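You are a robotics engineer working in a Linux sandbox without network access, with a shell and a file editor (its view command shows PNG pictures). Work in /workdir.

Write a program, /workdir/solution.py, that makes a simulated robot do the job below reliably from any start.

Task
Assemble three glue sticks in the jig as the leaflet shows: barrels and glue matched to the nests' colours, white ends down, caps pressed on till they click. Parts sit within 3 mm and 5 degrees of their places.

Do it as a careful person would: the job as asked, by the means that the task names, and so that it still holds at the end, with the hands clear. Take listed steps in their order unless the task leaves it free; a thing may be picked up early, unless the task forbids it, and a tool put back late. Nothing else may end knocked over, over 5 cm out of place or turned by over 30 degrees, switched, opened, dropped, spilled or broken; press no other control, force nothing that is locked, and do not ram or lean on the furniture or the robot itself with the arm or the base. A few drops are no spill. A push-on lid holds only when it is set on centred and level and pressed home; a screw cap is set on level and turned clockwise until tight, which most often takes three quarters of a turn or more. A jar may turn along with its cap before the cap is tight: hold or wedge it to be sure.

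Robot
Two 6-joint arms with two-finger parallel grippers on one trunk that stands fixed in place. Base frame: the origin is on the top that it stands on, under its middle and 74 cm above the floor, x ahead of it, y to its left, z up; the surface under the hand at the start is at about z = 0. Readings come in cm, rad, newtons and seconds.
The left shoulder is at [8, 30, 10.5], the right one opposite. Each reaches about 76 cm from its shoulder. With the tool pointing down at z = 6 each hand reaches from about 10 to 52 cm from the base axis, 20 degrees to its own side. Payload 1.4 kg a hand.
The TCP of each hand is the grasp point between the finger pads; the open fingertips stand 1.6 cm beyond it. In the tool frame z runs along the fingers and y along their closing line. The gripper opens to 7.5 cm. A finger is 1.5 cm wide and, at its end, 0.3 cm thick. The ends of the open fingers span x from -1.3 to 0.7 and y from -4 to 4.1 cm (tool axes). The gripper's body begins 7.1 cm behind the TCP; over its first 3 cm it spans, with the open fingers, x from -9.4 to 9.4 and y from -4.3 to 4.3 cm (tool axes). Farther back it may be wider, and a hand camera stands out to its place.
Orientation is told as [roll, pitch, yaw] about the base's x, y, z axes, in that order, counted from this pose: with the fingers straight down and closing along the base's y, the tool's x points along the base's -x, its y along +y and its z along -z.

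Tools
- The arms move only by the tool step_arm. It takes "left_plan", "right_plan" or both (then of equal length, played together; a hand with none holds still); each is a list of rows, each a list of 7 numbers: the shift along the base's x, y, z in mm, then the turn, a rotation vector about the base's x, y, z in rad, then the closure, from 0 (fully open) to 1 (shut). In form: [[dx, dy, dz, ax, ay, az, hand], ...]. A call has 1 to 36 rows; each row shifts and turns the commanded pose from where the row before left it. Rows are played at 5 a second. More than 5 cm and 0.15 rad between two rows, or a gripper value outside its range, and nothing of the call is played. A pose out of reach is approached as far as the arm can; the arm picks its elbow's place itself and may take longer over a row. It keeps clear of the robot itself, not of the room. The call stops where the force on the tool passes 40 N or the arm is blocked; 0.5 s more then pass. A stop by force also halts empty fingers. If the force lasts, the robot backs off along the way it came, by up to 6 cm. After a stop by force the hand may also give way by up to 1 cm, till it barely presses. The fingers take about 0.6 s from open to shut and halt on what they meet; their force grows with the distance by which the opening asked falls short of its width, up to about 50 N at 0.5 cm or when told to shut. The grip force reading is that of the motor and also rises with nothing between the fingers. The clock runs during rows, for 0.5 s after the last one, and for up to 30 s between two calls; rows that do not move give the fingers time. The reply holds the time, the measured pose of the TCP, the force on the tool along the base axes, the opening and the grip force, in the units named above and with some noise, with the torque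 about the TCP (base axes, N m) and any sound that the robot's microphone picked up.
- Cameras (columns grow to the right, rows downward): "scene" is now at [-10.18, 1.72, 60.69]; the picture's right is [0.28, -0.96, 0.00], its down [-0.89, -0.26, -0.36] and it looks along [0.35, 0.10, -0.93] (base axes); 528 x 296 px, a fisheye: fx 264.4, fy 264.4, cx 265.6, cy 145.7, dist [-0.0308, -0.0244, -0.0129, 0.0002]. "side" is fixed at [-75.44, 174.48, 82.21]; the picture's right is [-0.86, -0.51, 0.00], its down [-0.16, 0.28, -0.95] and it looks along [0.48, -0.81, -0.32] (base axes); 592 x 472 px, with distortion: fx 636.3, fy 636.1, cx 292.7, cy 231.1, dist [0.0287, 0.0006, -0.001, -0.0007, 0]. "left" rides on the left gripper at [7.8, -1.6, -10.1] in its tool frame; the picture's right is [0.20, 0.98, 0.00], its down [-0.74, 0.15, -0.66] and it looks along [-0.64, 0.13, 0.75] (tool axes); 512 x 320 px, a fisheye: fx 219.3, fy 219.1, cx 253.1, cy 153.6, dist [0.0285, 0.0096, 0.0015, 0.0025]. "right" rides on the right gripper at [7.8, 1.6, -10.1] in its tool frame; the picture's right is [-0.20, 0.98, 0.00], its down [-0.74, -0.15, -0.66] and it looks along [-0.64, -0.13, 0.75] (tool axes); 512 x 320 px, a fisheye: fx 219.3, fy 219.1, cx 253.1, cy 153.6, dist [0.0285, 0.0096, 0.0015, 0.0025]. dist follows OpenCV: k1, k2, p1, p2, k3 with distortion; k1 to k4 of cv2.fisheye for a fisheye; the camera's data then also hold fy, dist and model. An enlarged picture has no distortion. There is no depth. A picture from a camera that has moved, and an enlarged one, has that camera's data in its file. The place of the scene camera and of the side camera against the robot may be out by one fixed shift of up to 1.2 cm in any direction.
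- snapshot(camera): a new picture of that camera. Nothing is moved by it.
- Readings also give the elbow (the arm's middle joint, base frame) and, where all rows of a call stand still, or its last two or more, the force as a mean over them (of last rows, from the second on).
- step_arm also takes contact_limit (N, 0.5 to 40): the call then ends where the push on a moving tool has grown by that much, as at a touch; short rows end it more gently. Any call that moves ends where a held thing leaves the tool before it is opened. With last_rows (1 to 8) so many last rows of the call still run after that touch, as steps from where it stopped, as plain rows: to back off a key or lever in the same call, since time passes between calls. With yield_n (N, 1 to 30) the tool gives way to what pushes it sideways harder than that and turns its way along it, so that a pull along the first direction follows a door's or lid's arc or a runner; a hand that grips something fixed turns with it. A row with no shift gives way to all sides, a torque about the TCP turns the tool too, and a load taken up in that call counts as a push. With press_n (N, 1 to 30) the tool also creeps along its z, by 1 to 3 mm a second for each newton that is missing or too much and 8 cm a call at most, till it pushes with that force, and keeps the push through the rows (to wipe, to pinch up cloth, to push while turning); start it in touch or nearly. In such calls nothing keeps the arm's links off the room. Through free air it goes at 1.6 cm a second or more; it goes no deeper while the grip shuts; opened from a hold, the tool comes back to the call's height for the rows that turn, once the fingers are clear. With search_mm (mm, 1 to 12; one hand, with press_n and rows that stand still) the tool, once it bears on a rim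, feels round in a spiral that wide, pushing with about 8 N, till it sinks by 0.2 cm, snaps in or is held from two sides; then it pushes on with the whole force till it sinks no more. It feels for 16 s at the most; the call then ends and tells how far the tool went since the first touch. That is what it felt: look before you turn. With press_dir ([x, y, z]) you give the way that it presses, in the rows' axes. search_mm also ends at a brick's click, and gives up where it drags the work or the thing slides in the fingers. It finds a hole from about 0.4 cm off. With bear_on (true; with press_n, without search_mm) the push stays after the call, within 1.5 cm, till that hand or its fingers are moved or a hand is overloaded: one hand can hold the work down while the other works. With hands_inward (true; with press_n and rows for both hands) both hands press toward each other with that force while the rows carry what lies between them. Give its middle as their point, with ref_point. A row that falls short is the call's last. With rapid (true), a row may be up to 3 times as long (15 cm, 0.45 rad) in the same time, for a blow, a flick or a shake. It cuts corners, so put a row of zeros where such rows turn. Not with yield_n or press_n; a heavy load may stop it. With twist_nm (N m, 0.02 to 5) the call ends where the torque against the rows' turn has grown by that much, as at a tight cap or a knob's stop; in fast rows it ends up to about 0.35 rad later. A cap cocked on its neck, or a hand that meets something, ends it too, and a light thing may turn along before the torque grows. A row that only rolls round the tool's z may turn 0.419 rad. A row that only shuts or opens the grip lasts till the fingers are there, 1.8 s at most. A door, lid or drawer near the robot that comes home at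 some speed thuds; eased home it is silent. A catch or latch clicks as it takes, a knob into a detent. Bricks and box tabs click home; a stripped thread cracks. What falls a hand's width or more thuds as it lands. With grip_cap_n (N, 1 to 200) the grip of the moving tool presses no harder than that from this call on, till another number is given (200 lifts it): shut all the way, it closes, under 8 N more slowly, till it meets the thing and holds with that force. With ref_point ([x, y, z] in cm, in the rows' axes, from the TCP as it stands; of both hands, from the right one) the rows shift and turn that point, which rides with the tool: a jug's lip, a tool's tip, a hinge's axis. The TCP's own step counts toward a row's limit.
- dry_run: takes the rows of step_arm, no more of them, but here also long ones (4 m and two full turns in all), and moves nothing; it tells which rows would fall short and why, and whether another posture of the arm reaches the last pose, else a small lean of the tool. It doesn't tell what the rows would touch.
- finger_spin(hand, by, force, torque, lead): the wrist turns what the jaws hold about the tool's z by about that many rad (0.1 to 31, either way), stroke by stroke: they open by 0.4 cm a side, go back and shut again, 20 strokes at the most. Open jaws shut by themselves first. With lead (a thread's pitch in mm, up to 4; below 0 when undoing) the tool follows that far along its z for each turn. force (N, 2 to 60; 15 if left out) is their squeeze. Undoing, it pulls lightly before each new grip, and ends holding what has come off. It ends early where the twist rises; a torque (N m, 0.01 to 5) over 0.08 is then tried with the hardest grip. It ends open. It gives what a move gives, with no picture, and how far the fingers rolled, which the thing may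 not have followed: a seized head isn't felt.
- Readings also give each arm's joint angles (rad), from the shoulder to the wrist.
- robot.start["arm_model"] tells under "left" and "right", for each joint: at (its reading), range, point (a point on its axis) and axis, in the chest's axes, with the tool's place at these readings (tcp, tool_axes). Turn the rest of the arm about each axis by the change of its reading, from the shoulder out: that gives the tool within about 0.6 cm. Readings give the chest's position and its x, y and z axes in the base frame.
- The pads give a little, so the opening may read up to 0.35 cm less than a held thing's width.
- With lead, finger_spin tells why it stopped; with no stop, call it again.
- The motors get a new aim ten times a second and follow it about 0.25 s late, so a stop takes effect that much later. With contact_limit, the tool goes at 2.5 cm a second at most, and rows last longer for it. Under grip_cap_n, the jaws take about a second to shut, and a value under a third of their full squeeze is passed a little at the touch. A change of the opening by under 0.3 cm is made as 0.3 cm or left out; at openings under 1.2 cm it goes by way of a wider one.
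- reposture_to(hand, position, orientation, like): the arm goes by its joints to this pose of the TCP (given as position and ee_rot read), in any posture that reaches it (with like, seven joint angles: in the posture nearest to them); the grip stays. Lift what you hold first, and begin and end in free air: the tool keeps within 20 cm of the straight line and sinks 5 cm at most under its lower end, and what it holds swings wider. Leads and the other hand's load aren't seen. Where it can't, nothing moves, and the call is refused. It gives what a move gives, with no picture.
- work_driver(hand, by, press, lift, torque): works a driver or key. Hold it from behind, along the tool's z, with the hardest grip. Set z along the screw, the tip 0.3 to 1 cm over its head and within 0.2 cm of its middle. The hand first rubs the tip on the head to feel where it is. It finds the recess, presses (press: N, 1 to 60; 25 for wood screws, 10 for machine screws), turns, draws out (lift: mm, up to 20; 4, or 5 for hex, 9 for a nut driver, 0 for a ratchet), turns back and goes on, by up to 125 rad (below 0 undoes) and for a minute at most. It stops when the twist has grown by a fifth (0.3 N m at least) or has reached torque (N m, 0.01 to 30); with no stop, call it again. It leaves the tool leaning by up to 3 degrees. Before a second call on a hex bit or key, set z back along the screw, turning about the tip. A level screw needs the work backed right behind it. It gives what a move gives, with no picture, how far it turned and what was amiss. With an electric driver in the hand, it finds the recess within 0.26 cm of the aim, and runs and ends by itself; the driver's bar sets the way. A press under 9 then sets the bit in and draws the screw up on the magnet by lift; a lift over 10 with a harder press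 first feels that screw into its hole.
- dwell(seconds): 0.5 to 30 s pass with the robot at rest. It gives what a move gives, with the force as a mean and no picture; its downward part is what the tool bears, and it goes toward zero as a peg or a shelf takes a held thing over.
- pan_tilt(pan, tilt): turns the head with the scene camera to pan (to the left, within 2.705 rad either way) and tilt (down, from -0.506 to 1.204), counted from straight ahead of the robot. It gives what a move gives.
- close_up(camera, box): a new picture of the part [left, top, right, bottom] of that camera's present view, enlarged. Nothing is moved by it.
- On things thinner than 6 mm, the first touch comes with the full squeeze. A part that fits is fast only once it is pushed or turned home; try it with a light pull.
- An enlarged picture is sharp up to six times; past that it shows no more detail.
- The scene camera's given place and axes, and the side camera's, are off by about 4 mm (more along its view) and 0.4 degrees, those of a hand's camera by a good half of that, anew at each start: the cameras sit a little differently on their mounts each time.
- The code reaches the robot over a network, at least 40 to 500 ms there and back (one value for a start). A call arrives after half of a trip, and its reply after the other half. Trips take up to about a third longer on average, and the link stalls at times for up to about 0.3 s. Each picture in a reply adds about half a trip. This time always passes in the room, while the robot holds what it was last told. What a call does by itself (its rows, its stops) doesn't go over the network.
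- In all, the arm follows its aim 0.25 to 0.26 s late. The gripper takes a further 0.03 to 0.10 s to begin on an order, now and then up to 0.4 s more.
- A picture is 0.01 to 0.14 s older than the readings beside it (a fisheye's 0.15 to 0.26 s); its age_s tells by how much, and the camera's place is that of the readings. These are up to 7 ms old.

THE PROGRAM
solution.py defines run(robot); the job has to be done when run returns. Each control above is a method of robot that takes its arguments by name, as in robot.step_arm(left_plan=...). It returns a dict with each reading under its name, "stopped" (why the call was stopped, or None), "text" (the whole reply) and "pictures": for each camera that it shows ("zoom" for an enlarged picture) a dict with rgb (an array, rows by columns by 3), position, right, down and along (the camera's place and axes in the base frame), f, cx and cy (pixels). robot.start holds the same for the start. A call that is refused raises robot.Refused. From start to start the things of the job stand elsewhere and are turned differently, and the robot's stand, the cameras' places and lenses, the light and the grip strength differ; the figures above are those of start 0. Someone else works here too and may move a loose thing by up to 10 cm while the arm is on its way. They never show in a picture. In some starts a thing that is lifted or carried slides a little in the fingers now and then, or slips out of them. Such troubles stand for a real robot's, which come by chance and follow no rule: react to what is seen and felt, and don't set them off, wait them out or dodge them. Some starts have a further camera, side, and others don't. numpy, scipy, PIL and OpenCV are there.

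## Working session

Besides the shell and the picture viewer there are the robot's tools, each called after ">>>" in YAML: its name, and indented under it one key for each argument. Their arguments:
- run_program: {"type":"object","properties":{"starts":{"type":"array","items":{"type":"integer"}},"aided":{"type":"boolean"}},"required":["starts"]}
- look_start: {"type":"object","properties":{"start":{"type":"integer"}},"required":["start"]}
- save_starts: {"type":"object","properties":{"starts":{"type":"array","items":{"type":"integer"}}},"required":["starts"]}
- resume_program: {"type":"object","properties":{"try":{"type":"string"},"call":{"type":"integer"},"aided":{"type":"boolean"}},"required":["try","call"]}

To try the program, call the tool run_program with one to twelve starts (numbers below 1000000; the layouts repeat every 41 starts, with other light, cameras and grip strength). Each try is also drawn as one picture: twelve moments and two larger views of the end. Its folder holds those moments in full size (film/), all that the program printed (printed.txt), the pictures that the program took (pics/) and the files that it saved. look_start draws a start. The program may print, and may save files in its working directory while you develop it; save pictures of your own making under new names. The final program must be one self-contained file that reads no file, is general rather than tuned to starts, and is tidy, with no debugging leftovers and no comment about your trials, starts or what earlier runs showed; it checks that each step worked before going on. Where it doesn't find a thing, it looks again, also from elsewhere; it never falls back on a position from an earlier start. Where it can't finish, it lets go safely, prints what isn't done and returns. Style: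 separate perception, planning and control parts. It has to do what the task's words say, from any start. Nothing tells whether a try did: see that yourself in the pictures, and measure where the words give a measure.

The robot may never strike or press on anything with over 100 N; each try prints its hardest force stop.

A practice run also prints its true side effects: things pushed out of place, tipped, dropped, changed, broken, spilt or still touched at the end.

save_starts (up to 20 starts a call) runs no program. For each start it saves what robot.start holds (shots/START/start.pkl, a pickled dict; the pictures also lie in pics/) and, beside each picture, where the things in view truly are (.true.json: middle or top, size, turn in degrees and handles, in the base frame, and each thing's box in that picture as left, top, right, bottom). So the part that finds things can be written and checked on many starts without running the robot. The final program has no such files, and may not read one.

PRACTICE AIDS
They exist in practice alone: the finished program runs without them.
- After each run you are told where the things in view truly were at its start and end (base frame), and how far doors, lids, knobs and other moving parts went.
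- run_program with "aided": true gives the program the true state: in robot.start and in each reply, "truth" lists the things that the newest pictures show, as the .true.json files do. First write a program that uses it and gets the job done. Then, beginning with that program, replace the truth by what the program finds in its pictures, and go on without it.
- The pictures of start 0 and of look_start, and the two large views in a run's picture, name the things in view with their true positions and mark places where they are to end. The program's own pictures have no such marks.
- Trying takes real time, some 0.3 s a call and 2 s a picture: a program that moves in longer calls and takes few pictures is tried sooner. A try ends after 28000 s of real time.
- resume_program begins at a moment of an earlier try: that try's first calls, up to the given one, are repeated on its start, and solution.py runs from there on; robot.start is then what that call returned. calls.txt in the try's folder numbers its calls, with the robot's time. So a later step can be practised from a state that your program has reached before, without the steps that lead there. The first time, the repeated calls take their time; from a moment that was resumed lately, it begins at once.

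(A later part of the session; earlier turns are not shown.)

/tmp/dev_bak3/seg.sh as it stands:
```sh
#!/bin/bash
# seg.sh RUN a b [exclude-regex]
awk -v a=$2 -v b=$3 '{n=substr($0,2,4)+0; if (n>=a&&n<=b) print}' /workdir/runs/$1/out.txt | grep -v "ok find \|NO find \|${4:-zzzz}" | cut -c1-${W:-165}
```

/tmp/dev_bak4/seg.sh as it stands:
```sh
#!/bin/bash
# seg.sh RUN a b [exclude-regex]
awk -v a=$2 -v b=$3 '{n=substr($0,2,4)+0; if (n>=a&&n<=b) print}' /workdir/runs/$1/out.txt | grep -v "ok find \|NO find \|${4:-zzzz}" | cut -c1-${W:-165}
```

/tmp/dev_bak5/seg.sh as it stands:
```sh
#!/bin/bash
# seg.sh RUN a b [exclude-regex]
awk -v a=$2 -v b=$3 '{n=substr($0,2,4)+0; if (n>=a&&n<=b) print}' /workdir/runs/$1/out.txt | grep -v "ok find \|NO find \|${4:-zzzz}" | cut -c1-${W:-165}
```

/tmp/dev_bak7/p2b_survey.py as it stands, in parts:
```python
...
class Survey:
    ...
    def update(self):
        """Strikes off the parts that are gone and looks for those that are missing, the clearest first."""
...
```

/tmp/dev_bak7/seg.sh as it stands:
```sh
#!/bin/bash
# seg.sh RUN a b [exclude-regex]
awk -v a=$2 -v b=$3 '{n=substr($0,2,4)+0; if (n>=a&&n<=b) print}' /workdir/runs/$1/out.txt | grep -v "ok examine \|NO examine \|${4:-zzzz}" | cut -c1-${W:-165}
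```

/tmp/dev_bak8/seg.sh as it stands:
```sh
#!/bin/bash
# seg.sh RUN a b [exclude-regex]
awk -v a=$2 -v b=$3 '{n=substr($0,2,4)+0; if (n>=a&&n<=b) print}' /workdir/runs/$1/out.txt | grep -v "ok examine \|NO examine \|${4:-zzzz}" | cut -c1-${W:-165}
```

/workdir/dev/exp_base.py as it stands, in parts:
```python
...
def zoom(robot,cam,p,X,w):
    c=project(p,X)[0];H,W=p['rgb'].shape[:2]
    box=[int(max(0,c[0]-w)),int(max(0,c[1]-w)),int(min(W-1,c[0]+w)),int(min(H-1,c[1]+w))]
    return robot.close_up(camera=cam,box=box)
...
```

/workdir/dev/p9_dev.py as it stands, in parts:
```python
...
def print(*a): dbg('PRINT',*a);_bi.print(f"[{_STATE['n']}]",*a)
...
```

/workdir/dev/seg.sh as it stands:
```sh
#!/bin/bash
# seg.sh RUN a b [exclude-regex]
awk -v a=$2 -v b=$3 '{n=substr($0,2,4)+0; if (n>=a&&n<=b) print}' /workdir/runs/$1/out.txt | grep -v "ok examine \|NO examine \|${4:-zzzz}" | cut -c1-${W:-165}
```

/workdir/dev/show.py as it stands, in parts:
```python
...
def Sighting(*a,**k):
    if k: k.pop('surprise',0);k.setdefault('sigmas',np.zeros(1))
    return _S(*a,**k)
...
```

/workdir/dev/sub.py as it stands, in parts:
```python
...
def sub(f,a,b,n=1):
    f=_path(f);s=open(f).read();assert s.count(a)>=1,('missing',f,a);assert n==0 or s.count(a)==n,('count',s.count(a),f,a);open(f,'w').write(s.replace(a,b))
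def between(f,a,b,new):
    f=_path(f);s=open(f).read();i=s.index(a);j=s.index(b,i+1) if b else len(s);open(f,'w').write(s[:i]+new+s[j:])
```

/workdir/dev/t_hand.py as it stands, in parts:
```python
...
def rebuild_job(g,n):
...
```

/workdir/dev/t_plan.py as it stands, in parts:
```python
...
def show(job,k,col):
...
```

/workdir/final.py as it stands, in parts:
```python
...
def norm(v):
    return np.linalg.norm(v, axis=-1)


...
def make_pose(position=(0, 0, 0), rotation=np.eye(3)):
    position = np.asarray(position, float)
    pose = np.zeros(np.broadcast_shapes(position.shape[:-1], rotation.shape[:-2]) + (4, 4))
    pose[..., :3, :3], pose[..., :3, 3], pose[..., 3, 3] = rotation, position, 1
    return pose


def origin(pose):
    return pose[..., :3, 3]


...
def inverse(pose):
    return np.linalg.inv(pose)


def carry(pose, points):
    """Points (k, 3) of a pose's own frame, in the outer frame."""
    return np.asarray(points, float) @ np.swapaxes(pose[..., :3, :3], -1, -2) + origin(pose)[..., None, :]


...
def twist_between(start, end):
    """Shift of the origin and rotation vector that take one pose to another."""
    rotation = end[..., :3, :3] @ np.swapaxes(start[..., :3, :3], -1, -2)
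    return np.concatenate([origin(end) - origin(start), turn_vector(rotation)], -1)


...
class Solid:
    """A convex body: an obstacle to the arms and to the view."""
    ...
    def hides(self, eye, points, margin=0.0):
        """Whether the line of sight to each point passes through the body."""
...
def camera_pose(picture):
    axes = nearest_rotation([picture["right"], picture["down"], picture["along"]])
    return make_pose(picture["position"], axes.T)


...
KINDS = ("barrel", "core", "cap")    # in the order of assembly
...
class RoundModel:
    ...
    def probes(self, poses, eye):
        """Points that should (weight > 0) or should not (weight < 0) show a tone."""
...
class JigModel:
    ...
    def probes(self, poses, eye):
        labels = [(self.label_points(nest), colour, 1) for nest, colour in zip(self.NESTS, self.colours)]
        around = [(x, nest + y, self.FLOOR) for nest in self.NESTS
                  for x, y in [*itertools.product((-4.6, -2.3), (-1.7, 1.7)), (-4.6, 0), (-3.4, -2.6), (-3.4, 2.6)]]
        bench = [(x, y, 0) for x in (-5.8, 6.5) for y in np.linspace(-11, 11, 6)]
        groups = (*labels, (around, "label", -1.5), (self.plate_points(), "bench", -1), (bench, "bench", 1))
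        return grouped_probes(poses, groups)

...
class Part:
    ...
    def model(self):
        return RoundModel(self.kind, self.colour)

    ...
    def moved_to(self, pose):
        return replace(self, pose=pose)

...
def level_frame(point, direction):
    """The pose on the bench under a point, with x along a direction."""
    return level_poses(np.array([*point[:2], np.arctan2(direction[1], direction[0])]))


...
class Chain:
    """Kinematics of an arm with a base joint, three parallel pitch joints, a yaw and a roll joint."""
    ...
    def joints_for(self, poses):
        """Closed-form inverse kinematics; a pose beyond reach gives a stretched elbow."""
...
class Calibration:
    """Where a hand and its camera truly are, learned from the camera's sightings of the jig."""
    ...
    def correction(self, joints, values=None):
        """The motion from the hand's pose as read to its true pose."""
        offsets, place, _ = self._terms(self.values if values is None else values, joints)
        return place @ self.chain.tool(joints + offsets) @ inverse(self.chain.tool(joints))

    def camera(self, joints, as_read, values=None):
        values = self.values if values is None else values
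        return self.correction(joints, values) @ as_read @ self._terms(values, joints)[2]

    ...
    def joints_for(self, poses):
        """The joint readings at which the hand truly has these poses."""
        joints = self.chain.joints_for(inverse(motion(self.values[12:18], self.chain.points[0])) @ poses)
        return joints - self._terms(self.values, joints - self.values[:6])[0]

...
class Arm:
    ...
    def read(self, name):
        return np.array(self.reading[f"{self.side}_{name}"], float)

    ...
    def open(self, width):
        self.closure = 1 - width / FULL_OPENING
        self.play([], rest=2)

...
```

View /workdir/view/m.png

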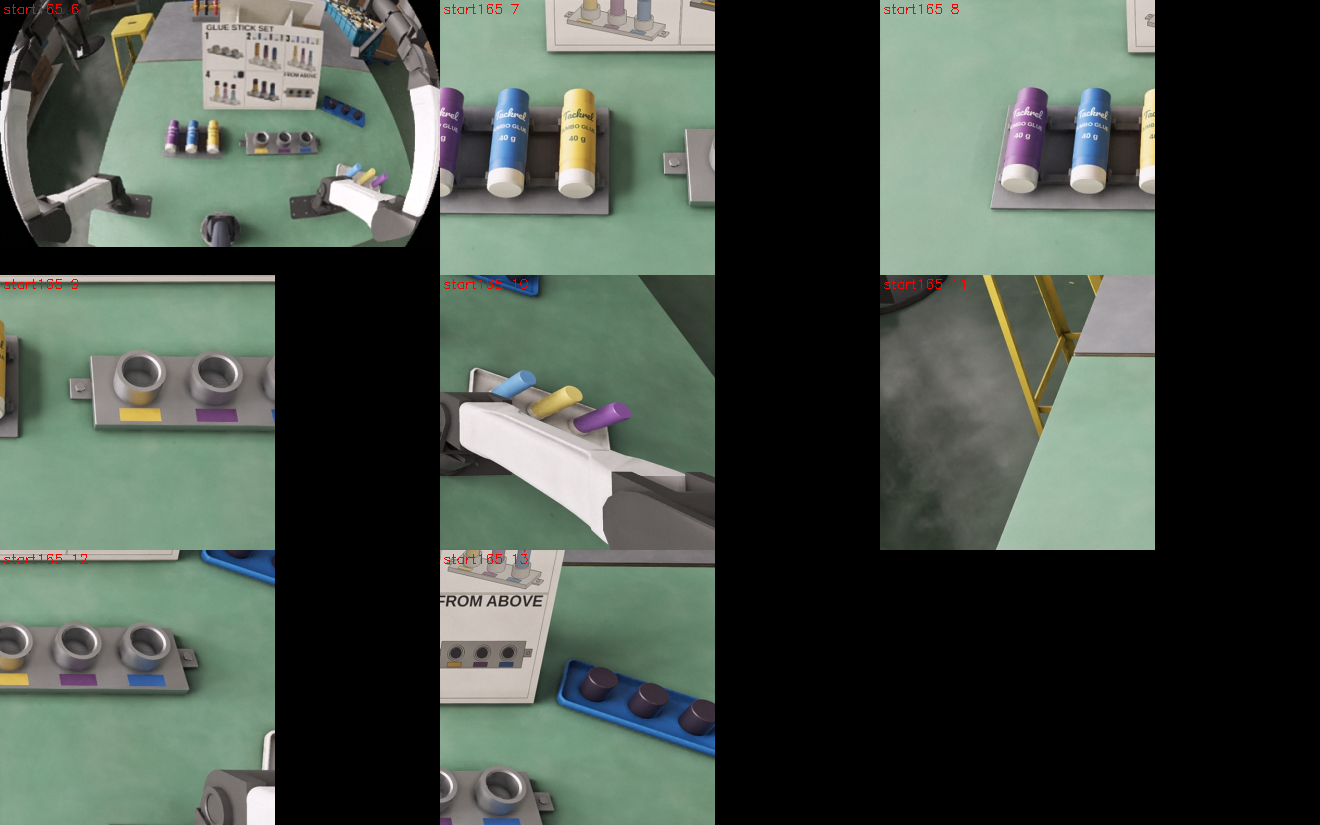

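```bash
cd /workdir && cat > dev/t_first.py <<'E'
# merit and hidden share of the parts accepted in the first survey of each logged try
exec(open('/workdir/dev/show.py').read().split("if __name__")[0])
import re
rows=[]
for run in sorted(sum((glob.glob(f'/workdir/runs/{g}_start*') for g in sys.argv[1:]),[])):
    if not os.path.exists(run+'/log.pkl'): continue
    L=pickle.load(open(run+'/log.pkl','rb'));line=next(l for l in open(run+'/out.txt') if '] survey' in l);n=int(line[1:5])
    F=[f for f in L['fits'] if f['who']=='examine' and f['pic'][0]<=n and Sighting(**f['result']).sure];found=re.findall(r'(?:(yellow|purple|blue) )?(barrel|core|cap) \[(.*?)\]',line)
    if len(found)<9: print(run[-12:],'only',len(found))
    for colour,kind,c in found:
        c=np.array(c.split(),float);P=[(f,Part(kind,colour or None,f['result']['pose'])) for f in F if f['key']==(kind,colour or None)]
        f,p=min(P,key=lambda x:norm(x[1].centre-c));S=Sighting(**f['result']);eye=origin(f['pose'])
        bl=[]
        for a,b in f['blinds']: s=Solid.__new__(Solid);s.normals,s.offsets=a,b;bl.append(s)
        pts,_,w=p.model.probes(p.pose,eye);hid=np.zeros((w>0).sum(),bool)
        for s in bl: hid|=s.hides(eye,pts[w>0],0.08)
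        T=[t for t in f['truth'] or [] if t['name'].endswith(kind) and t['name'].startswith(colour)];e=min([norm(np.array(t['centre'])-c) for t in T] or [-1])
        rows.append((run[-12:],kind,round(S.merit,2),round(hid.mean(),2),round(e,1),p.upright))
for kind in KINDS:
    R=[r for r in rows if r[1]==kind];print(kind,len(R),'merit',np.percentile([r[2] for r in R],[0,3,10,25,50]).round(2),'hidden',np.percentile([r[3] for r in R],[50,75,90,97,100]).round(2))
for r in rows:
    if r[2]<1.12 or r[3]>0.2 or r[4]>2.2: print(*r)
E
python3 dev/t_first.py 018 019 020 021 022 023 024 025 026 027 028 029 | tail -45
```

```text
Traceback (most recent call last):
  File "/workdir/dev/t_first.py", line 12, in <module>
    f,p=min(P,key=lambda x:norm(x[1].centre-c));S=Sighting(**f['result']);eye=origin(f['pose'])
        ~~~^^^^^^^^^^^^^^^^^^^^^^^^^^^^^^^^^^^^
ValueError: min() iterable argument is empty
```

```bash
cd /workdir && cat > dev/t_cal.py <<'E'
exec(open('/workdir/dev/t_hand.py').read().rsplit("if __name__",1)[0])
np.set_printoptions(precision=2,suppress=True,linewidth=200)
for g in sys.argv[1:]:
    job,L,run=rebuild_job(g,26);cal=job.arms['right'].calibration;print(g,'sigmas',cal.values/cal.SIGMAS)
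    joints,as_read,seen,weights=map(np.array,zip(*cal.sightings))
    def res(s): return np.concatenate([(weights@twist_between(cal.camera(joints,as_read,s*cal.SIGMAS),seen)[...,None]).ravel(),s])
    print(' raw',twist_between(as_read,seen)*[1,1,1,57.3,57.3,57.3]);print(' resid',res(cal.values/cal.SIGMAS)[:-24])
    for loss in ('soft_l1','linear'):
        fit=least_squares(res,np.zeros(24),loss=loss,f_scale=2.5);print(' ',loss,fit.nfev,round(fit.cost,1),fit.x)
E
python3 dev/t_cal.py 029_start165 024_start124 2>&1 | cut -c1-230
```

```text
029_start165 sigmas [-0.88  0.45  0.27  1.92  0.23  0.67 -0.25 -0.22  0.16  0.01  0.02  0.06 -0.38 -0.03  0.24 -0.27 -0.17 -0.07 -0.31  0.07 -0.36 -0.07 -0.48 -0.15]
 raw [[-0.93 -0.49  0.04 -3.48  3.64 -3.68]
 [-1.44 -0.47  0.44 -1.78  5.41 -3.54]]
 resid [-0.34 -0.01 -0.75 -0.14 -0.85 -0.2   0.3  -0.01  0.75  0.03  0.42 -0.23]
  soft_l1 11 4.0 [-0.88  0.45  0.27  1.92  0.23  0.67 -0.25 -0.22  0.16  0.01  0.02  0.06 -0.38 -0.03  0.24 -0.27 -0.17 -0.07 -0.31  0.07 -0.36 -0.07 -0.48 -0.15]
  linear 6 4.2 [-0.86  0.46  0.3   1.88  0.23  0.68 -0.28 -0.23  0.17  0.01  0.04  0.05 -0.4  -0.05  0.3  -0.28 -0.18 -0.07 -0.3   0.12 -0.38 -0.07 -0.48 -0.15]
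024_start124 sigmas [-0.04  0.01  0.62  2.1   0.15  0.94 -1.04  0.05  0.52  0.01  0.35 -0.28  3.39  0.68 -0.13 -0.43  0.04 -0.   -0.42  0.71  1.04 -0.3  -0.99 -0.4 ]
 raw [[ 1.55 -0.16 -0.05 -3.48  4.21 -3.09]
 [ 0.87  0.3   0.19 -1.66  5.48 -3.01]
 [ 1.9  -0.58 -0.36 -4.21  3.05 -3.2 ]]
 resid [ 0.21  0.06 -0.36 -0.72 -0.25  0.02  0.21  0.57  0.6  -0.05  0.02 -0.31 -0.23 -0.71 -0.22  0.57  0.28  0.15]
  soft_l1 11 10.6 [-0.04  0.01  0.62  2.1   0.15  0.94 -1.04  0.05  0.52  0.01  0.35 -0.28  3.39  0.68 -0.13 -0.43  0.04 -0.   -0.42  0.71  1.04 -0.3  -0.99 -0.4 ]
  linear 8 12.4 [-0.05  0.04  0.63  2.02  0.16  0.9  -1.12 -0.    0.61 -0.    0.43 -0.32  3.25  0.67 -0.02 -0.43  0.11 -0.   -0.45  0.84  1.17 -0.21 -0.9  -0.34]
```

```bash
cd /workdir && cat > dev/t_prior_data.py <<'E'
# gathers, per try and arm, the jig views and the part sightings with their truth
exec(open('/workdir/dev/show.py').read().split("if __name__")[0])
D=[]
for run in sorted(sum((glob.glob(f'/workdir/runs/{g}_start*') for g in sys.argv[1:]),[])):
    if not os.path.exists(run+'/log.pkl'): continue
    L=pickle.load(open(run+'/log.pkl','rb'));C={c[0]:c for c in L['calls']};fj=[f for f in L['fits'] if f['who']=='find_jig']
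    if not fj or not any(f.get('truth') for f in L['fits']): continue
    sp=fj[-1]['result']['pose'];jig=level_frame(origin(sp),sp[:3,0]);true_jig=make_pose([28,2.5*round(jig[1,3]/2.5),0])
    for side in ('left','right'):
        R=[c for c in L['calls'] if side+'_joint angles' in c[3]];ns=np.array([c[0] for c in R]);ch=Chain(L['start'],side);views=[];parts=[]
        for f in L['fits']:
            c=C[f['pic'][0]];S=Sighting(**f['result'])
            if c[2].get('camera')!=side or not S.sure: continue
            r=R[np.searchsorted(ns,c[0],'right')-1][3];J=np.array(r[side+'_joint angles'])[ch.used]
            tool=make_pose(r[side+'_position'],Rotation.from_euler('xyz',r[side+'_ee_rot']).as_matrix()@np.diag([-1.,1,-1]))
            s0=L['start'];t0=make_pose(s0[side+'_position'],Rotation.from_euler('xyz',s0[side+'_ee_rot']).as_matrix()@np.diag([-1.,1,-1]))
            cam=tool@inverse(t0)@camera_pose(s0['pictures'][side]);zoom=camera_pose(f['pic'][2]);rel=inverse(cam)@zoom@inverse(f['pose'])   # program frame -> camera frame
            if f['who']=='calibrate' and S.support>0.7: views.append((J,cam,inverse(rel@S.pose),S.covariance))
            if f['who']=='sight' and S.support>0.55 and f['truth']:
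                p=Part(*f['key'],S.pose);T=[t for t in f['truth'] if t['name'].endswith(p.kind) and t['name'].startswith(p.colour or '')]
                g=p.moved_to(f['guess'][0]).centre-origin(jig)+origin(true_jig)
                if T:
                    t=min(T,key=lambda t:norm(np.array(t['centre'])-g))
                    if norm(np.array(t['centre'])-g)<2.5 or (p.colour and norm(np.array(t['centre'])-g)<5): parts.append((J,cam,carry(rel,[p.centre])[0],np.array(t['centre'],float),p.kind))
        D.append(dict(run=run[-12:],side=side,chain=ch.__dict__,jig=jig,true_jig=true_jig,views=views,parts=parts))
pickle.dump(D,open('/tmp/cal.pkl','wb'));print(len(D),np.mean([len(d['parts']) for d in D]))
E
python3 dev/t_prior_data.py 020 021 022 023 024 025 026 027 028 029
cat > dev/t_prior.py <<'E'
exec(open('/workdir/dev/show.py').read().split("if __name__")[0])
np.set_printoptions(precision=2,suppress=True,linewidth=200)
D=pickle.load(open('/tmp/cal.pkl','rb'))
def cal_of(d):
    ch=Chain.__new__(Chain);ch.__dict__.update(d['chain']);return Calibration(ch)
def view_res(cal,d,v,jig):
    J,cam,rel,cov=map(np.array,zip(*d['views']));W=np.array([np.linalg.cholesky(np.linalg.inv(c+cal.FLOOR)).T for c in cov])
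    return (W@twist_between(cal.camera(J,cam,v),jig@rel)[...,None]).ravel()
def part_err(cal,d,v):
    J,cam,loc,T=[np.array(x) for x in list(zip(*d['parts']))[:4]];P=cal.camera(J,cam,v);return (P[:,:3,:3]@loc[...,None])[...,0]+origin(P)-T
if __name__=='__main__':
    S=Calibration.SIGMAS.copy();S[12:15]=0.3;out=[]
    for d in D:
        if len(d['parts'])<4 or not d['views']: continue
        cal=cal_of(d);res=lambda s:np.concatenate([view_res(cal,d,s*S,d['true_jig']),part_err(cal,d,s*S).ravel()/0.25,s])
        fit=least_squares(res,np.zeros(24),loss='soft_l1',f_scale=2.5);out.append((d['run'],d['side'],fit.x*S,np.sqrt((part_err(cal,d,fit.x*S)**2).sum(1).mean()),origin(d['jig'])-origin(d['true_jig']),d['jig'][1,0]))
    U=np.r_[[57.3]*12,1,1,1,[57.3]*3,1,1,1,[57.3]*3]
    for side in('left','right'):
        V=np.array([o[2] for o in out if o[1]==side])*U;print(side,len(V),'rms',np.percentile([o[3] for o in out if o[1]==side],[50,90,100]))
        for name,sl in(('offset',slice(0,6)),('slope',slice(6,12)),('place',slice(12,18)),('seat',slice(18,24))): print('  ',name,'mean',V.mean(0)[sl],'sd',V.std(0)[sl])
    print('frame shift sd',np.std([o[4] for o in out],0),'max',np.abs([o[4] for o in out]).max(0),'yaw sd deg',57.3*np.std([o[5] for o in out]),'mean',np.mean([o[4] for o in out],0),57.3*np.mean([o[5] for o in out]))
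    for o in out:
        if '165' in o[0] or '124' in o[0]: print(o[0],o[1],(o[2]*U)[:18],round(o[3],2))
E
python3 dev/t_prior.py
```

```text
128 13.3828125
left 64 rms [0.16 0.21 0.52]
   offset mean [ 0.41  0.41 -0.31  0.89  0.45  0.03] sd [0.6  0.43 0.4  2.04 1.6  1.95]
   slope mean [-0.35  0.01 -0.18 -0.47 -0.13 -0.06] sd [0.38 0.25 0.21 0.3  0.28 0.2 ]
   place mean [ 0.25  0.07 -0.18  0.12 -0.2  -0.  ] sd [0.78 0.2  0.15 0.1  0.12 0.  ]
   seat mean [-0.03  0.03 -0.09 -0.08  0.05  0.06] sd [0.11 0.12 0.16 0.12 0.12 0.08]
right 59 rms [0.2  0.25 0.34]
   offset mean [ 0.46  0.14  0.25  0.69  0.62 -0.33] sd [0.45 0.39 0.51 2.25 1.07 2.44]
   slope mean [-0.21 -0.17 -0.06 -0.32 -0.05  0.02] sd [0.39 0.31 0.33 0.32 0.31 0.17]
   place mean [ 0.36  0.02 -0.13 -0.18 -0.24  0.  ] sd [0.92 0.22 0.14 0.14 0.11 0.  ]
   seat mean [ 0.05  0.02 -0.05 -0.09 -0.03 -0.07] sd [0.13 0.11 0.19 0.11 0.11 0.11]
frame shift sd [0.48 0.43 0.  ] max [1. 1. 0.] yaw sd deg 0.24585016067842472 mean [ 0.14 -0.08  0.  ] -0.016527208929241716
023_start124 left [ 0.04  0.74 -0.79  3.33  0.68  1.22 -0.02 -0.43 -0.79 -1.13  0.06  0.24  1.03  0.13 -0.05  0.07 -0.12 -0.  ] 0.13
023_start124 right [ 0.85  0.27  0.6   4.54  0.42  2.39 -1.12 -0.2   0.57  0.13 -0.34 -0.34  1.98  0.11 -0.36 -0.01 -0.06  0.01] 0.21
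024_start124 left [-0.17  0.56 -0.6   3.27  0.58  1.12  0.06 -0.28 -0.73 -1.05  0.03  0.27  1.01  0.04 -0.06  0.08 -0.18  0.  ] 0.17
024_start124 right [ 1.2   0.37  0.49  4.4   0.53  2.67 -1.11 -0.07  1.21 -0.65  0.15 -0.35  1.99  0.07 -0.3   0.02 -0.07  0.01] 0.19
029_start165 left [-0.24  1.48 -0.66  2.45  0.74  0.52 -0.24 -0.41 -0.51 -0.42 -0.54 -0.09  0.8   0.13 -0.1   0.04 -0.07  0.  ] 0.14
029_start165 right [ 0.71 -0.29  1.45  4.51  0.87  3.04 -0.44  0.22  0.72  0.01 -0.38 -0.1   2.25  0.04 -0.07  0.2  -0.25  0.01] 0.22
```

```bash
cd /workdir && sed -i 's/        f,p=min(P,key=lambda x:norm(x\[1\].centre-c))/        if not P: continue\n&/' dev/t_first.py && python3 dev/t_first.py 022 023 024 025 026 027 028 029 | tail -40
```

```text
026_start138 core 1.42 0.29 0.8 True
026_start138 barrel 1.07 0.0 1.0 False
027_start140 barrel 1.05 0.0 0.7 False
027_start142 barrel 1.11 0.0 0.9 False
027_start142 barrel 1.0 0.0 1.1 False
027_start148 barrel 1.11 0.0 0.3 False
027_start149 barrel 1.06 0.0 0.7 False
028_start152 core 1.33 0.41 0.5 True
028_start152 core 1.25 0.67 0.5 True
028_start152 core 1.38 0.48 0.5 True
028_start153 cap 1.08 0.0 1.0 True
028_start154 barrel 1.0 0.0 1.4 False
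028_start155 barrel 1.11 0.0 1.1 False
028_start155 cap 1.1 0.0 1.2 True
028_start156 cap 1.01 0.0 0.5 True
028_start156 barrel 1.07 0.0 0.5 False
028_start156 cap 1.04 0.0 0.6 True
028_start156 barrel 0.97 0.0 0.7 False
028_start157 core 1.42 0.26 0.6 True
028_start157 core 0.76 0.0 0.7 True
028_start157 core 1.26 0.34 5.5 False
028_start159 barrel 1.03 0.0 0.4 False
028_start159 barrel 1.02 0.0 0.4 False
028_start161 barrel 0.99 0.0 0.4 False
029_start154 barrel 0.98 0.0 1.6 False
029_start159 barrel 1.04 0.0 0.4 False
029_start159 barrel 1.02 0.0 0.4 False
029_start162 core 1.03 0.0 1.2 True
029_start162 core 1.37 0.34 1.3 True
029_start163 barrel 1.05 0.0 0.5 False
029_start165 core 1.22 0.38 3.5 False
029_start165 core 1.34 0.71 4.7 False
029_start165 core 1.26 0.69 1.0 True
029_start167 barrel 1.07 0.0 0.9 False
029_start167 barrel 1.01 0.0 1.0 False
029_start168 core 1.31 0.43 0.8 True
029_start168 core 0.91 0.0 0.8 True
029_start169 core 1.08 0.0 0.6 True
029_start169 barrel 1.05 0.0 0.6 False
029_start169 barrel 1.01 0.0 0.7 False
```

```bash
cd /workdir && cat > dev/t_prior2.py <<'E'
exec(open('/workdir/dev/t_prior.py').read().rsplit("if __name__",1)[0])
def evaluate(name,S,nv=3):
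    worst=[];rms=[];tag=[]
    for d in D:
        if len(d['parts'])<4 or not d['views']: continue
        d=dict(d,views=d['views'][:nv]);cal=cal_of(d)
        fit=least_squares(lambda s:np.concatenate([view_res(cal,d,s*S,d['jig']),s]),np.zeros(24),loss='soft_l1',f_scale=2.5)
        e=part_err(cal,d,fit.x*S);T=np.array([p[3] for p in d['parts']]);e=norm(e-(carry(d['jig']@inverse(d['true_jig']),T)-T))
        worst.append(e.max());rms.append(np.sqrt((e**2).mean()));tag.append(d['run'][-8:]+d['side'][0])
    print(f'{name:22s} views {nv} worst',np.percentile(worst,[50,75,90,97,100]),'rms',np.percentile(rms,[50,90]),[tag[i] for i in np.argsort(worst)[::-1][:3]])
old=Calibration.SIGMAS
mk=lambda big,wrist,slope,place,rot,seat=(0.17,0.005):np.array([*big,*wrist]+[slope]*6+list(place)+list(rot)+[seat[0]]*3+[seat[1]]*3)
evaluate('old',old)
A=mk([0.012]*3,[0.042,0.03,0.042],0.01,(1.2,0.55,0.25),(0.004,0.004,0.004))
evaluate('A',A);evaluate('A',A,2);evaluate('A',A,1)
evaluate('B big .008',mk([0.008]*3,[0.042,0.03,0.042],0.01,(1.2,0.55,0.25),(0.004,0.004,0.004)))
evaluate('C slope .006',mk([0.01]*3,[0.042,0.03,0.042],0.006,(1.2,0.55,0.25),(0.004,0.004,0.004)))
evaluate('D slope .015',mk([0.01]*3,[0.042,0.03,0.042],0.015,(1.2,0.55,0.25),(0.004,0.004,0.004)))
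evaluate('E base .006',mk([0.006,0.015,0.015],[0.042,0.03,0.042],0.008,(1.3,0.55,0.25),(0.004,0.004,0.004)))
E
python3 dev/t_prior2.py
```

```text
old                    views 3 worst [0.85 1.08 1.43 1.75 3.11] rms [0.63 0.96] ['start165r', 'start130l', 'start162r']
A                      views 3 worst [0.76 1.03 1.21 1.62 2.57] rms [0.58 0.89] ['start165r', 'start130l', 'start162r']
A                      views 2 worst [0.82 1.04 1.28 1.81 2.62] rms [0.6  0.92] ['start162r', 'start165r', 'start130l']
A                      views 1 worst [0.95 1.28 1.52 1.86 2.66] rms [0.71 1.13] ['start165r', 'start162r', 'start130l']
B big .008             views 3 worst [0.78 1.03 1.21 1.58 2.38] rms [0.57 0.86] ['start165r', 'start130l', 'start162r']
C slope .006           views 3 worst [0.73 0.98 1.15 1.56 2.45] rms [0.55 0.84] ['start165r', 'start130l', 'start126l']
D slope .015           views 3 worst [0.8  1.06 1.28 1.69 2.53] rms [0.6 0.9] ['start165r', 'start130l', 'start162r']
E base .006            views 3 worst [0.74 1.02 1.21 1.52 2.52] rms [0.57 0.83] ['start165r', 'start130l', 'start126l']
```

```bash
cd /workdir && cat > dev/t_prior3.py <<'E'
exec(open('/workdir/dev/t_prior.py').read().rsplit("if __name__",1)[0])
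S=np.array([0.02]*3+[0.05]*3+[0.01]*6+[1.5,1.5,0.6]+[0.004]*3+[0.17]*3+[0.005]*3);out=[]
for d in D:
    if len(d['parts'])<6 or not d['views']: continue
    cal=cal_of(d);res=lambda s:np.concatenate([view_res(cal,d,s*S,d['true_jig']),part_err(cal,d,s*S).ravel()/0.25,s])
    v=least_squares(res,np.zeros(24),loss='soft_l1',f_scale=2.5).x*S;ch=cal.chain
    home=origin(cal.correction(ch.home,v)@ch.home_tool)-origin(ch.home_tool)
    J=np.array([p[0] for p in d['parts']]);far=origin(cal.correction(J,v)@ch.tool(J))-origin(ch.tool(J))
    out.append((v,home,far,d['side']))
V=np.array([o[0] for o in out]);H=np.array([o[1] for o in out]);F=np.vstack([o[2] for o in out])
print(len(V),'tcp error at home: mean',H.mean(0),'sd',H.std(0),' elsewhere: mean',F.mean(0),'sd',F.std(0));print('place sd',V[:,12:15].std(0),'offset sd',57.3*V[:,:6].std(0),'mean',57.3*V[:,:6].mean(0))
C=np.corrcoef(V.T);print('corr of place xyz with offsets\n',C[12:15,:6]);print('corr offsets\n',C[:6,:6])
for k in range(3):
    X=np.c_[V[:,:6],np.ones(len(V))];b=np.linalg.lstsq(X,V[:,12+k],rcond=None)[0];print('xyz'[k],b,'resid sd',(V[:,12+k]-X@b).std())
E
python3 dev/t_prior3.py
```

```text
118 tcp error at home: mean [-0.    0.09 -0.05] sd [0.26 0.45 0.18]  elsewhere: mean [ 0.17  0.14 -0.3 ] sd [0.55 0.75 0.51]
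place sd [0.97 0.26 0.21] offset sd [0.4  0.33 0.38 2.34 1.39 2.27] mean [ 0.31  0.21 -0.17  1.04  0.47 -0.17]
corr of place xyz with offsets
 [[ 0.16 -0.04  0.24  0.98  0.11  0.22]
 [-0.35 -0.04 -0.09 -0.29 -0.37 -0.03]
 [-0.19  0.15  0.1  -0.73 -0.06 -0.18]]
corr offsets
 [[ 1.   -0.05  0.05  0.15  0.86 -0.01]
 [-0.05  1.   -0.32 -0.02 -0.07  0.  ]
 [ 0.05 -0.32  1.    0.08  0.1  -0.1 ]
 [ 0.15 -0.02  0.08  1.    0.09  0.24]
 [ 0.86 -0.07  0.1   0.09  1.   -0.11]
 [-0.01  0.   -0.1   0.24 -0.11  1.  ]]
x [ 1.26  7.14 25.08 22.9   0.18  0.11 -0.02] resid sd 0.0925238807023989
y [-1.24 -4.03 -2.43 -1.63 -3.4  -0.05  0.11] resid sd 0.2295871017330963
z [-10.04   7.59   7.23  -3.79   2.54   0.21  -0.18] resid sd 0.1293714947982383
```

```bash
cd /workdir && python3 - <<'E'
s=open('dev/t_prior2.py').read().split("evaluate('old',old)")[0]
s=s.replace("def evaluate(name,S,nv=3):","def evaluate(name,S,nv=3,H=np.array([.55,.6,.25])):")
s=s.replace("view_res(cal,d,s*S,d['jig']),s]","view_res(cal,d,s*S,d['jig']),s,(origin(cal.correction(cal.chain.home,s*S)@cal.chain.home_tool)-origin(cal.chain.home_tool))/H]")
s+='''
A=mk([0.008]*3,[0.045,0.028,0.042],0.007,(1.8,0.6,0.35),(0.004,0.004,0.004))
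evaluate('A',A);evaluate('A',A,2);evaluate('A',A,1)
evaluate('A tight',A,3,np.array([.4,.5,.2]));evaluate('A loose',A,3,np.array([.7,.8,.4]))
evaluate('B slope .004',mk([0.008]*3,[0.045,0.028,0.042],0.004,(1.8,0.6,0.35),(0.004,0.004,0.004)))
evaluate('C big .012',mk([0.012]*3,[0.045,0.028,0.042],0.007,(1.8,0.6,0.35),(0.004,0.004,0.004)))
evaluate('D place 3',mk([0.008]*3,[0.045,0.045,0.045],0.007,(3,0.6,0.35),(0.004,0.004,0.004)))
evaluate('E iso',mk([0.008]*3,[0.04]*3,0.006,(2,0.6,0.35),(0.004,0.004,0.004)),3,np.array([.5,.5,.25]))
'''
open('dev/t_prior4.py','w').write(s)
E
python3 dev/t_prior4.py
```

```text
A                      views 3 worst [0.72 0.94 1.07 1.56 2.39] rms [0.53 0.8 ] ['start165r', 'start130l', 'start126l']
A                      views 2 worst [0.77 0.94 1.11 1.72 2.45] rms [0.54 0.82] ['start162r', 'start165r', 'start130l']
A                      views 1 worst [0.85 1.06 1.33 1.82 2.5 ] rms [0.61 0.94] ['start165r', 'start162r', 'start130l']
A tight                views 3 worst [0.72 0.9  1.07 1.57 2.38] rms [0.51 0.81] ['start165r', 'start130l', 'start162r']
A loose                views 3 worst [0.73 0.94 1.06 1.54 2.34] rms [0.53 0.81] ['start165r', 'start130l', 'start126l']
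B slope .004           views 3 worst [0.69 0.9  1.04 1.49 2.36] rms [0.5  0.78] ['start165r', 'start130l', 'start126l']
C big .012             views 3 worst [0.74 0.92 1.11 1.57 2.52] rms [0.53 0.8 ] ['start165r', 'start130l', 'start126l']
D place 3              views 3 worst [0.72 0.93 1.06 1.57 2.39] rms [0.53 0.8 ] ['start165r', 'start130l', 'start126l']
E iso                  views 3 worst [0.73 0.91 1.1  1.55 2.47] rms [0.52 0.79] ['start165r', 'start130l', 'start126l']
```

```bash
cd /workdir && python3 - <<'E'
exec(open('/workdir/dev/t_prior4.py').read().split("\nA=mk")[0])
S=mk([0.008]*3,[0.045,0.028,0.042],0.005,(1.8,0.6,0.35),(0.004,0.004,0.004));H=np.array([.5,.5,.25]);U=np.r_[[57.3]*12,1,1,1,[57.3]*3,1,1,1,[57.3]*3]
for d in D:
    if (d['run'],d['side']) in (('029_start165','right'),('024_start124','right'),('025_start130','left')) or ('130' in d['run'] and d['side']=='left'):
        cal=cal_of(d);home=lambda v:origin(cal.correction(cal.chain.home,v)@cal.chain.home_tool)-origin(cal.chain.home_tool)
        v=least_squares(lambda s:np.concatenate([view_res(cal,d,s*S,d['jig']),s,home(s*S)/H]),np.zeros(24),loss='soft_l1',f_scale=2.5).x*S
        e=part_err(cal,d,v);T=np.array([p[3] for p in d['parts']]);fs=carry(d['jig']@inverse(d['true_jig']),T)-T
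        print(d['run'],d['side'],'jig',origin(d['jig']),round(57.3*d['jig'][1,0],2),'\n offs',(v*U)[:6],'place',(v*U)[12:18],'seat',(v*U)[18:],'home',home(v))
        for p,a,b in list(zip(d['parts'],e,fs))[::3][:6]: print('   ',p[3],'q0 %.2f'%p[0][0],'err true',a,'frame',b)
E
```

```text
023_start130 left jig [28.23  9.    0.  ] 0.16 
 offs [ 0.02  0.12  0.05 -2.48  0.52 -3.25] place [-1.07 -1.08 -0.07  0.19 -0.19 -0.  ] seat [-0.17 -0.16  0.01 -0.06 -0.16  0.03] home [-0.06 -0.71 -0.23]
    [28.9 39.   2.6] q0 -0.30 err true [-0.1  -0.46 -0.03] frame [ 0.15 -1.    0.  ]
    [28.9 45.5  2.6] q0 -0.55 err true [-0.09 -0.38  0.06] frame [ 0.13 -1.    0.  ]
    [28.9 32.5  2.6] q0 -0.09 err true [-0.02 -0.51 -0.08] frame [ 0.16 -1.    0.  ]
    [39.4 -4.6  1.7] q0 0.80 err true [ 0.12 -1.01  0.21] frame [ 0.27 -0.97  0.  ]
    [12.8 -2.3  4.8] q0 1.34 err true [ 0.08 -1.26  0.3 ] frame [ 0.26 -1.04  0.  ]
    [ 15.8 -13.9   4.8] q0 1.32 err true [ 0.15 -1.34  0.55] frame [ 0.29 -1.04  0.  ]
024_start124 right jig [ 28.54 -19.85  -0.  ] -0.16 
 offs [-0.47  0.14  0.22  5.    0.29  2.07] place [ 2.43  0.18 -0.35 -0.2  -0.06 -0.11] seat [ 0.01  0.06  0.31 -0.16 -0.21 -0.1 ] home [ 0.93  2.02 -0.07]
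    [ 14.  -41.3   4.8] q0 -1.00 err true [ 0.17 -0.2   0.05] frame [0.48 0.19 0.  ]
    [  9.4 -52.3   4.8] q0 -1.41 err true [-0.24 -0.51  0.41] frame [0.45 0.2  0.  ]
    [ 11.7 -46.8   4.8] q0 -1.19 err true [ 0.01 -0.35  0.24] frame [0.47 0.19 0.  ]
    [ 34.5 -37.3   1.2] q0 -0.45 err true [-0.08 -0.38  0.05] frame [0.49 0.13 0.  ]
    [ 41.7 -49.5   1.9] q0 -0.50 err true [-0.02 -0.82 -0.04] frame [0.46 0.11 0.  ]
    [ 44.3 -44.    1.9] q0 -0.38 err true [ 0.14 -0.67 -0.09] frame [0.47 0.1  0.  ]
024_start130 left jig [28.23  9.    0.  ] 0.14 
 offs [ 0.03  0.14  0.05 -2.45  0.47 -3.2 ] place [-1.06 -1.05 -0.08  0.21 -0.22 -0.01] seat [-0.19 -0.16  0.01 -0.09 -0.14  0.06] home [-0.06 -0.71 -0.24]
    [28.9 39.   2.6] q0 -0.30 err true [-0.18 -0.45 -0.06] frame [ 0.16 -1.    0.  ]
    [28.9 45.5  2.6] q0 -0.55 err true [-0.01 -0.45  0.07] frame [ 0.14 -1.    0.  ]
    [20.  22.3  1.7] q0 1.19 err true [-0.34 -1.28 -0.17] frame [ 0.2  -1.02  0.  ]
    [28.9 32.5  2.6] q0 -0.10 err true [-0.02 -0.53 -0.08] frame [ 0.17 -1.    0.  ]
    [ 15.8 -14.1   4.8] q0 1.32 err true [ 0.   -1.35  0.45] frame [ 0.29 -1.03  0.  ]
    [44.7 10.7  1.2] q0 0.37 err true [ 0.16 -0.96 -0.09] frame [ 0.23 -0.96  0.  ]
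029_start165 right jig [ 27.   -20.07  -0.  ] -0.51 
 offs [-0.06  0.51  0.18  4.39  0.59  3.28] place [ 0.23 -0.61 -0.13 -0.18 -0.05 -0.02] seat [ 0.04 -0.1  -0.09 -0.07 -0.23 -0.16] home [-0.99  1.11 -0.01]
    [ 14.  -41.3   4.8] q0 -0.98 err true [-2.   -1.75  0.11] frame [-1.19  0.06  0.  ]
    [ 11.7 -46.8   4.8] q0 -1.51 err true [-1.61 -1.77  0.57] frame [-1.23  0.08  0.  ]
    [  9.4 -52.3   4.8] q0 -1.20 err true [-2.69 -1.71  0.43] frame [-1.28  0.1   0.  ]
    [ 41.7 -49.5   1.9] q0 -0.46 err true [-1.57 -1.77 -0.21] frame [-1.26 -0.19  0.  ]
    [ 42.9 -43.7   1.9] q0 -0.35 err true [-1.16 -1.33 -0.42] frame [-1.21 -0.2   0.  ]
    [  9.4 -52.3   4.8] q0 -1.62 err true [-1.56 -1.71  0.57] frame [-1.28  0.1   0.  ]
```

```bash
cd /workdir && python3 - <<'E'
s=open('dev/t_prior4.py').read().split("\nA=mk")[0]
s=s.replace("(origin(cal.correction(cal.chain.home,s*S)@cal.chain.home_tool)-origin(cal.chain.home_tool))/H","(origin(cal.correction(qn,s*S)@Pn)-origin(Pn))/H")
s=s.replace("cal=cal_of(d)\n","cal=cal_of(d);Pn=make_pose(cal.chain.points[0]*[1,1,0]+[34,0,11],np.diag([-1.,1,-1]));qn=cal.chain.joints_for(Pn)\n")
s+='''
A=mk([0.008]*3,[0.045,0.028,0.042],0.005,(2,0.6,0.35),(0.004,0.004,0.004));H=np.array([.5,.6,.25])
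evaluate('A',A,3,H);evaluate('A',A,2,H);evaluate('A',A,1,H)
evaluate('A y free',A,3,np.array([.5,5,.25]));evaluate('A x only',A,3,np.array([.5,5,5]))
evaluate('B slope .003',mk([0.008]*3,[0.045,0.028,0.042],0.003,(2,0.6,0.35),(0.004,0.004,0.004)),3,H)
evaluate('C place y .4',mk([0.008]*3,[0.045,0.028,0.042],0.005,(2,0.4,0.35),(0.004,0.004,0.004)),3,H)
evaluate('D big .005',mk([0.005]*3,[0.045,0.028,0.042],0.005,(2,0.6,0.35),(0.004,0.004,0.004)),3,H)
evaluate('E rot z .008',mk([0.008]*3,[0.045,0.028,0.042],0.005,(2,0.6,0.35),(0.004,0.004,0.008)),3,H)
Calibration.FLOOR=np.diag([0.15]*3+[0.005]*3)**2;evaluate('F floor .15',A,3,H)
Calibration.FLOOR=np.diag([0.3]*3+[0.008]*3)**2;evaluate('F floor .3',A,3,H)
'''
open('dev/t_prior5.py','w').write(s)
E
python3 dev/t_prior5.py
```

```text
A                      views 3 worst [0.72 0.88 1.06 1.48 2.13] rms [0.51 0.76] ['start130l', 'start165r', 'start126l']
A                      views 2 worst [0.74 0.91 1.1  1.67 2.19] rms [0.53 0.78] ['start130l', 'start165r', 'start162r']
A                      views 1 worst [0.85 1.07 1.27 1.67 2.24] rms [0.61 0.91] ['start130l', 'start162r', 'start165r']
A y free               views 3 worst [0.72 0.88 1.04 1.47 2.07] rms [0.51 0.79] ['start165r', 'start130l', 'start126l']
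A x only               views 3 worst [0.72 0.88 1.05 1.47 2.14] rms [0.51 0.78] ['start130l', 'start165r', 'start126l']
B slope .003           views 3 worst [0.69 0.86 1.04 1.46 2.08] rms [0.49 0.76] ['start130l', 'start165r', 'start126l']
C place y .4           views 3 worst [0.71 0.86 1.06 1.53 2.21] rms [0.51 0.76] ['start130l', 'start165r', 'start126l']
D big .005             views 3 worst [0.7  0.88 1.02 1.47 2.11] rms [0.5  0.77] ['start130l', 'start165r', 'start126l']
E rot z .008           views 3 worst [0.72 0.87 1.08 1.48 2.13] rms [0.51 0.76] ['start130l', 'start165r', 'start126l']
F floor .15            views 3 worst [0.76 0.96 1.16 1.63 2.27] rms [0.54 0.82] ['start130l', 'start165r', 'start162r']
F floor .3             views 3 worst [0.78 1.   1.19 1.65 2.31] rms [0.58 0.84] ['start130l', 'start165r', 'start162r']
```

```bash
cd /workdir/dev && python3 - <<'E'
exec(open('/workdir/dev/sub.py').read())
# calibration priors
between('p3_plan.py','    SIGMAS = np.array([0.035] * 6','    FLOOR = np.diag([0.05]','''    SIGMAS = np.array([0.008] * 3 + [0.045, 0.028, 0.042]    # joint offsets
                      + [0.005] * 6                          # their slopes
                      + [2.0, 0.6, 0.35] + [0.004] * 3       # place of the arm
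                      + [0.17] * 3 + [0.005] * 3)            # seat of the camera
    TIP_SIGMAS = np.array([0.5, 0.7, 0.25])                  # of the fingertips' place with the arm straight ahead
''')
E
grep -n "SIGMAS\|FLOOR = np.diag" p3_plan.py; cat sub.py
```

```text
87:    SIGMAS = np.array([0.008] * 3 + [0.045, 0.028, 0.042]    # joint offsets
91:    TIP_SIGMAS = np.array([0.5, 0.7, 0.25])                  # of the fingertips' place with the arm straight ahead
92:    FLOOR = np.diag([0.05] * 3 + [0.002] * 3) ** 2        # what the model does not explain
96:        self.values, self.covariance = np.zeros(len(self.SIGMAS)), np.diag(self.SIGMAS ** 2)
132:            miss = twist_between(self.camera(joints, as_read, sigmas * self.SIGMAS), seen)
135:        fit = least_squares(residuals, self.values / self.SIGMAS, loss="soft_l1", f_scale=2.5, max_nfev=8)
136:        self.values = fit.x * self.SIGMAS
137:        self.covariance = np.linalg.inv(fit.jac.T @ fit.jac) * np.outer(self.SIGMAS, self.SIGMAS)
def _path(f): return '/workdir/dev/'+f+('' if f.endswith('.py') else '.py')
def sub(f,a,b,n=1):
    f=_path(f);s=open(f).read();assert s.count(a)>=1,('missing',f,a);assert n==0 or s.count(a)==n,('count',s.count(a),f,a);open(f,'w').write(s.replace(a,b))
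def between(f,a,b,new):
    f=_path(f);s=open(f).read();i=s.index(a);j=s.index(b,i+1) if b else len(s);open(f,'w').write(s[:i]+new+s[j:])
```

```bash
cd /workdir && W=175 dev/seg.sh 029_start162 380 862 "settle\|find_in_fingers\|find_mouth\|examine\|end open\|seen_in_seat\|check_seat\|raised\|NO sight\|lower cap\|line_up\|press\|heard" | sed 's/leaflet.*spots//; s/like.*centre/c/' | head -62
```

```text
[ 380   596] PRINT Setback: the right arm was stopped on its way: dropped on purpose
[ 386   601] survey  38 cap [ 46.6 -32.6   1.8]; cap [ 55.2 -46.7   1.7]
[ 386   601] choose_transfer cap [ 55.18 -46.65   1.72] right cost 2.5 stage (array([20.49, 19.41,  1.8 ]), array([0., 1., 0.]), 0.25)
[ 389   641]   ok sight cap None c [ 55.92 -47.33   1.25] tilt 179.7 true [54.6, -47.9, 1.5] 180
[ 391   643]   ok sight cap None c [ 55.85 -47.34   1.28] tilt 179.4 true [54.6, -47.9, 1.5] 180
[ 399   653] take right cap cost 2.5 w 3.41 gamma 143 in_tool [ 0.8   0.18 -0.48]
[ 411   677] set_down [20.49 19.41  1.8 ] [0. 1. 0.]
[ 414   682] survey  32 cap [ 46.6 -32.6   1.8]; cap [20.6 19.1  1.9]
[ 417   692]   ok sight cap None c [19.49 19.68  2.74] tilt 88.2 true [20.2, 18.3, 1.7] 90
[ 417   692] inspect [19.49 19.68  2.74] axis [0.1  0.99 0.03]
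[ 424   699] survey  32 cap [ 46.6 -32.6   1.8]; cap [20.8 19.2  1.7]
[ 427   714] PRINT Setback: the cap is not where it was
[ 438   723] survey  32 cap [ 46.6 -32.6   1.8]; cap [20.8 19.2  1.7]
[ 441   745]   ok sight cap None c [19.38 20.72  2.25] tilt 91.9 true [20.2, 18.3, 1.7] 90
[ 441   745] inspect [19.38 20.72  2.25] axis [ 0.08  1.   -0.03]
[ 444   752] survey  32 cap [ 46.6 -32.6   1.8]; cap [20.6 19.1  1.9]
[ 447   762]   ok sight cap None c [19.49 19.8   2.91] tilt 88.0 true [20.2, 18.3, 1.7] 90
[ 447   762] inspect [19.49 19.8   2.91] axis [0.1  0.99 0.03]
[ 450   769] survey  32 cap [ 46.6 -32.6   1.8]; cap [20.6 19.1  1.9]
[ 453   779] PRINT Setback: the cap is not where it was
[ 463   789] survey  32 cap [ 46.6 -32.6   1.8]; cap [20.9 19.3  1.4]
[ 466   809] PRINT Setback: the cap is not where it was
[ 476   819] survey  32 cap [ 46.6 -32.6   1.8]; cap [20.9 19.3  1.4]
[ 479   846] PRINT Setback: the cap is not where it was
[ 489   856] survey  32 cap [ 46.6 -32.6   1.8]; cap [20.9 19.3  1.4]
[ 492   880] PRINT Setback: the cap is not where it was
[ 502   889] survey  33 cap [ 46.6 -32.6   1.8]
[ 511   912] survey  33 cap [ 46.6 -32.6   1.8]
[ 518   936] survey  33 cap [ 46.6 -32.6   1.8]
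[ 521   975] choose_transfer cap [ 46.64 -32.56   1.78] right cost 3.2 stage (array([13.66, -6.16,  1.8 ]), array([-0.71, -0.71,  0.  ]), 0.25)
[ 524  1010]   ok sight cap None c [ 46.44 -32.57   1.93] tilt 179.6 true [46.1, -33.8, 1.5] 180
[ 526  1011]   ok sight cap None c [ 46.51 -32.85   2.1 ] tilt 179.4 true [46.1, -33.8, 1.5] 180
[ 531  1018] take right cap cost 3.2 w 3.43 gamma 130 in_tool [-1.14  0.11  0.19]
[ 541  1038] set_down [13.66 -6.16  1.8 ] [-0.71 -0.71  0.  ]
[ 548  1044] survey  30 cap [13.4 -5.8  1.4]
[ 558  1089] survey  30 cap [13.4 -5.8  1.4]
[ 565  1117] survey  30 cap [13.4 -5.8  1.4]
[ 571  1154]   ok sight cap None c [12.67 -5.78  1.83] tilt 89.9 true [12.6, -6.6, 1.8] 90
[ 571  1154] PRINT Setback: the cap is turned otherwise than it seemed
[ 579  1160] survey  30 cap [12.7 -5.8  1.8]
[ 589  1182] survey  30 cap [12.7 -5.8  1.8]
[ 597  1201] survey  30 cap [12.7 -5.8  1.8]
[ 600  1231] choose_transfer cap [12.67 -5.78  1.83] right cost 6.2 stage None
[ 603  1267]   ok sight cap None c [12.72 -5.93  1.75] tilt 90.8 true [12.6, -6.6, 1.8] 90
[ 604  1267]   ok sight cap None c [12.71 -5.82  1.81] tilt 90.8 true [12.6, -6.6, 1.8] 90
[ 609  1276] take right cap cost 6.2 w 3.43 gamma 65 in_tool [-1.74  0.08  1.25]
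[ 642  1318] place cap purple
[ 646  1318] survey  34 
[ 657  1336] survey  34 
[ 664  1359] survey  34 
[ 700  1438] search left 
[ 734  1512] search right 
[ 735  1528] PRINT Setback: no cap is found for the yellow stick
[ 741  1528] survey  33 
[ 751  1544] survey  33 
[ 758  1563] survey  33 
[ 795  1628] search left 
[ 828  1690] search right 
[ 829  1707] PRINT Setback: no cap is found for the yellow stick
[ 836  1707] survey  33 
[ 847  1726] survey  33 cap [-8.8 11.7  1.5]
[ 851  1754] PRINT Setback: the left arm finds no free way
```

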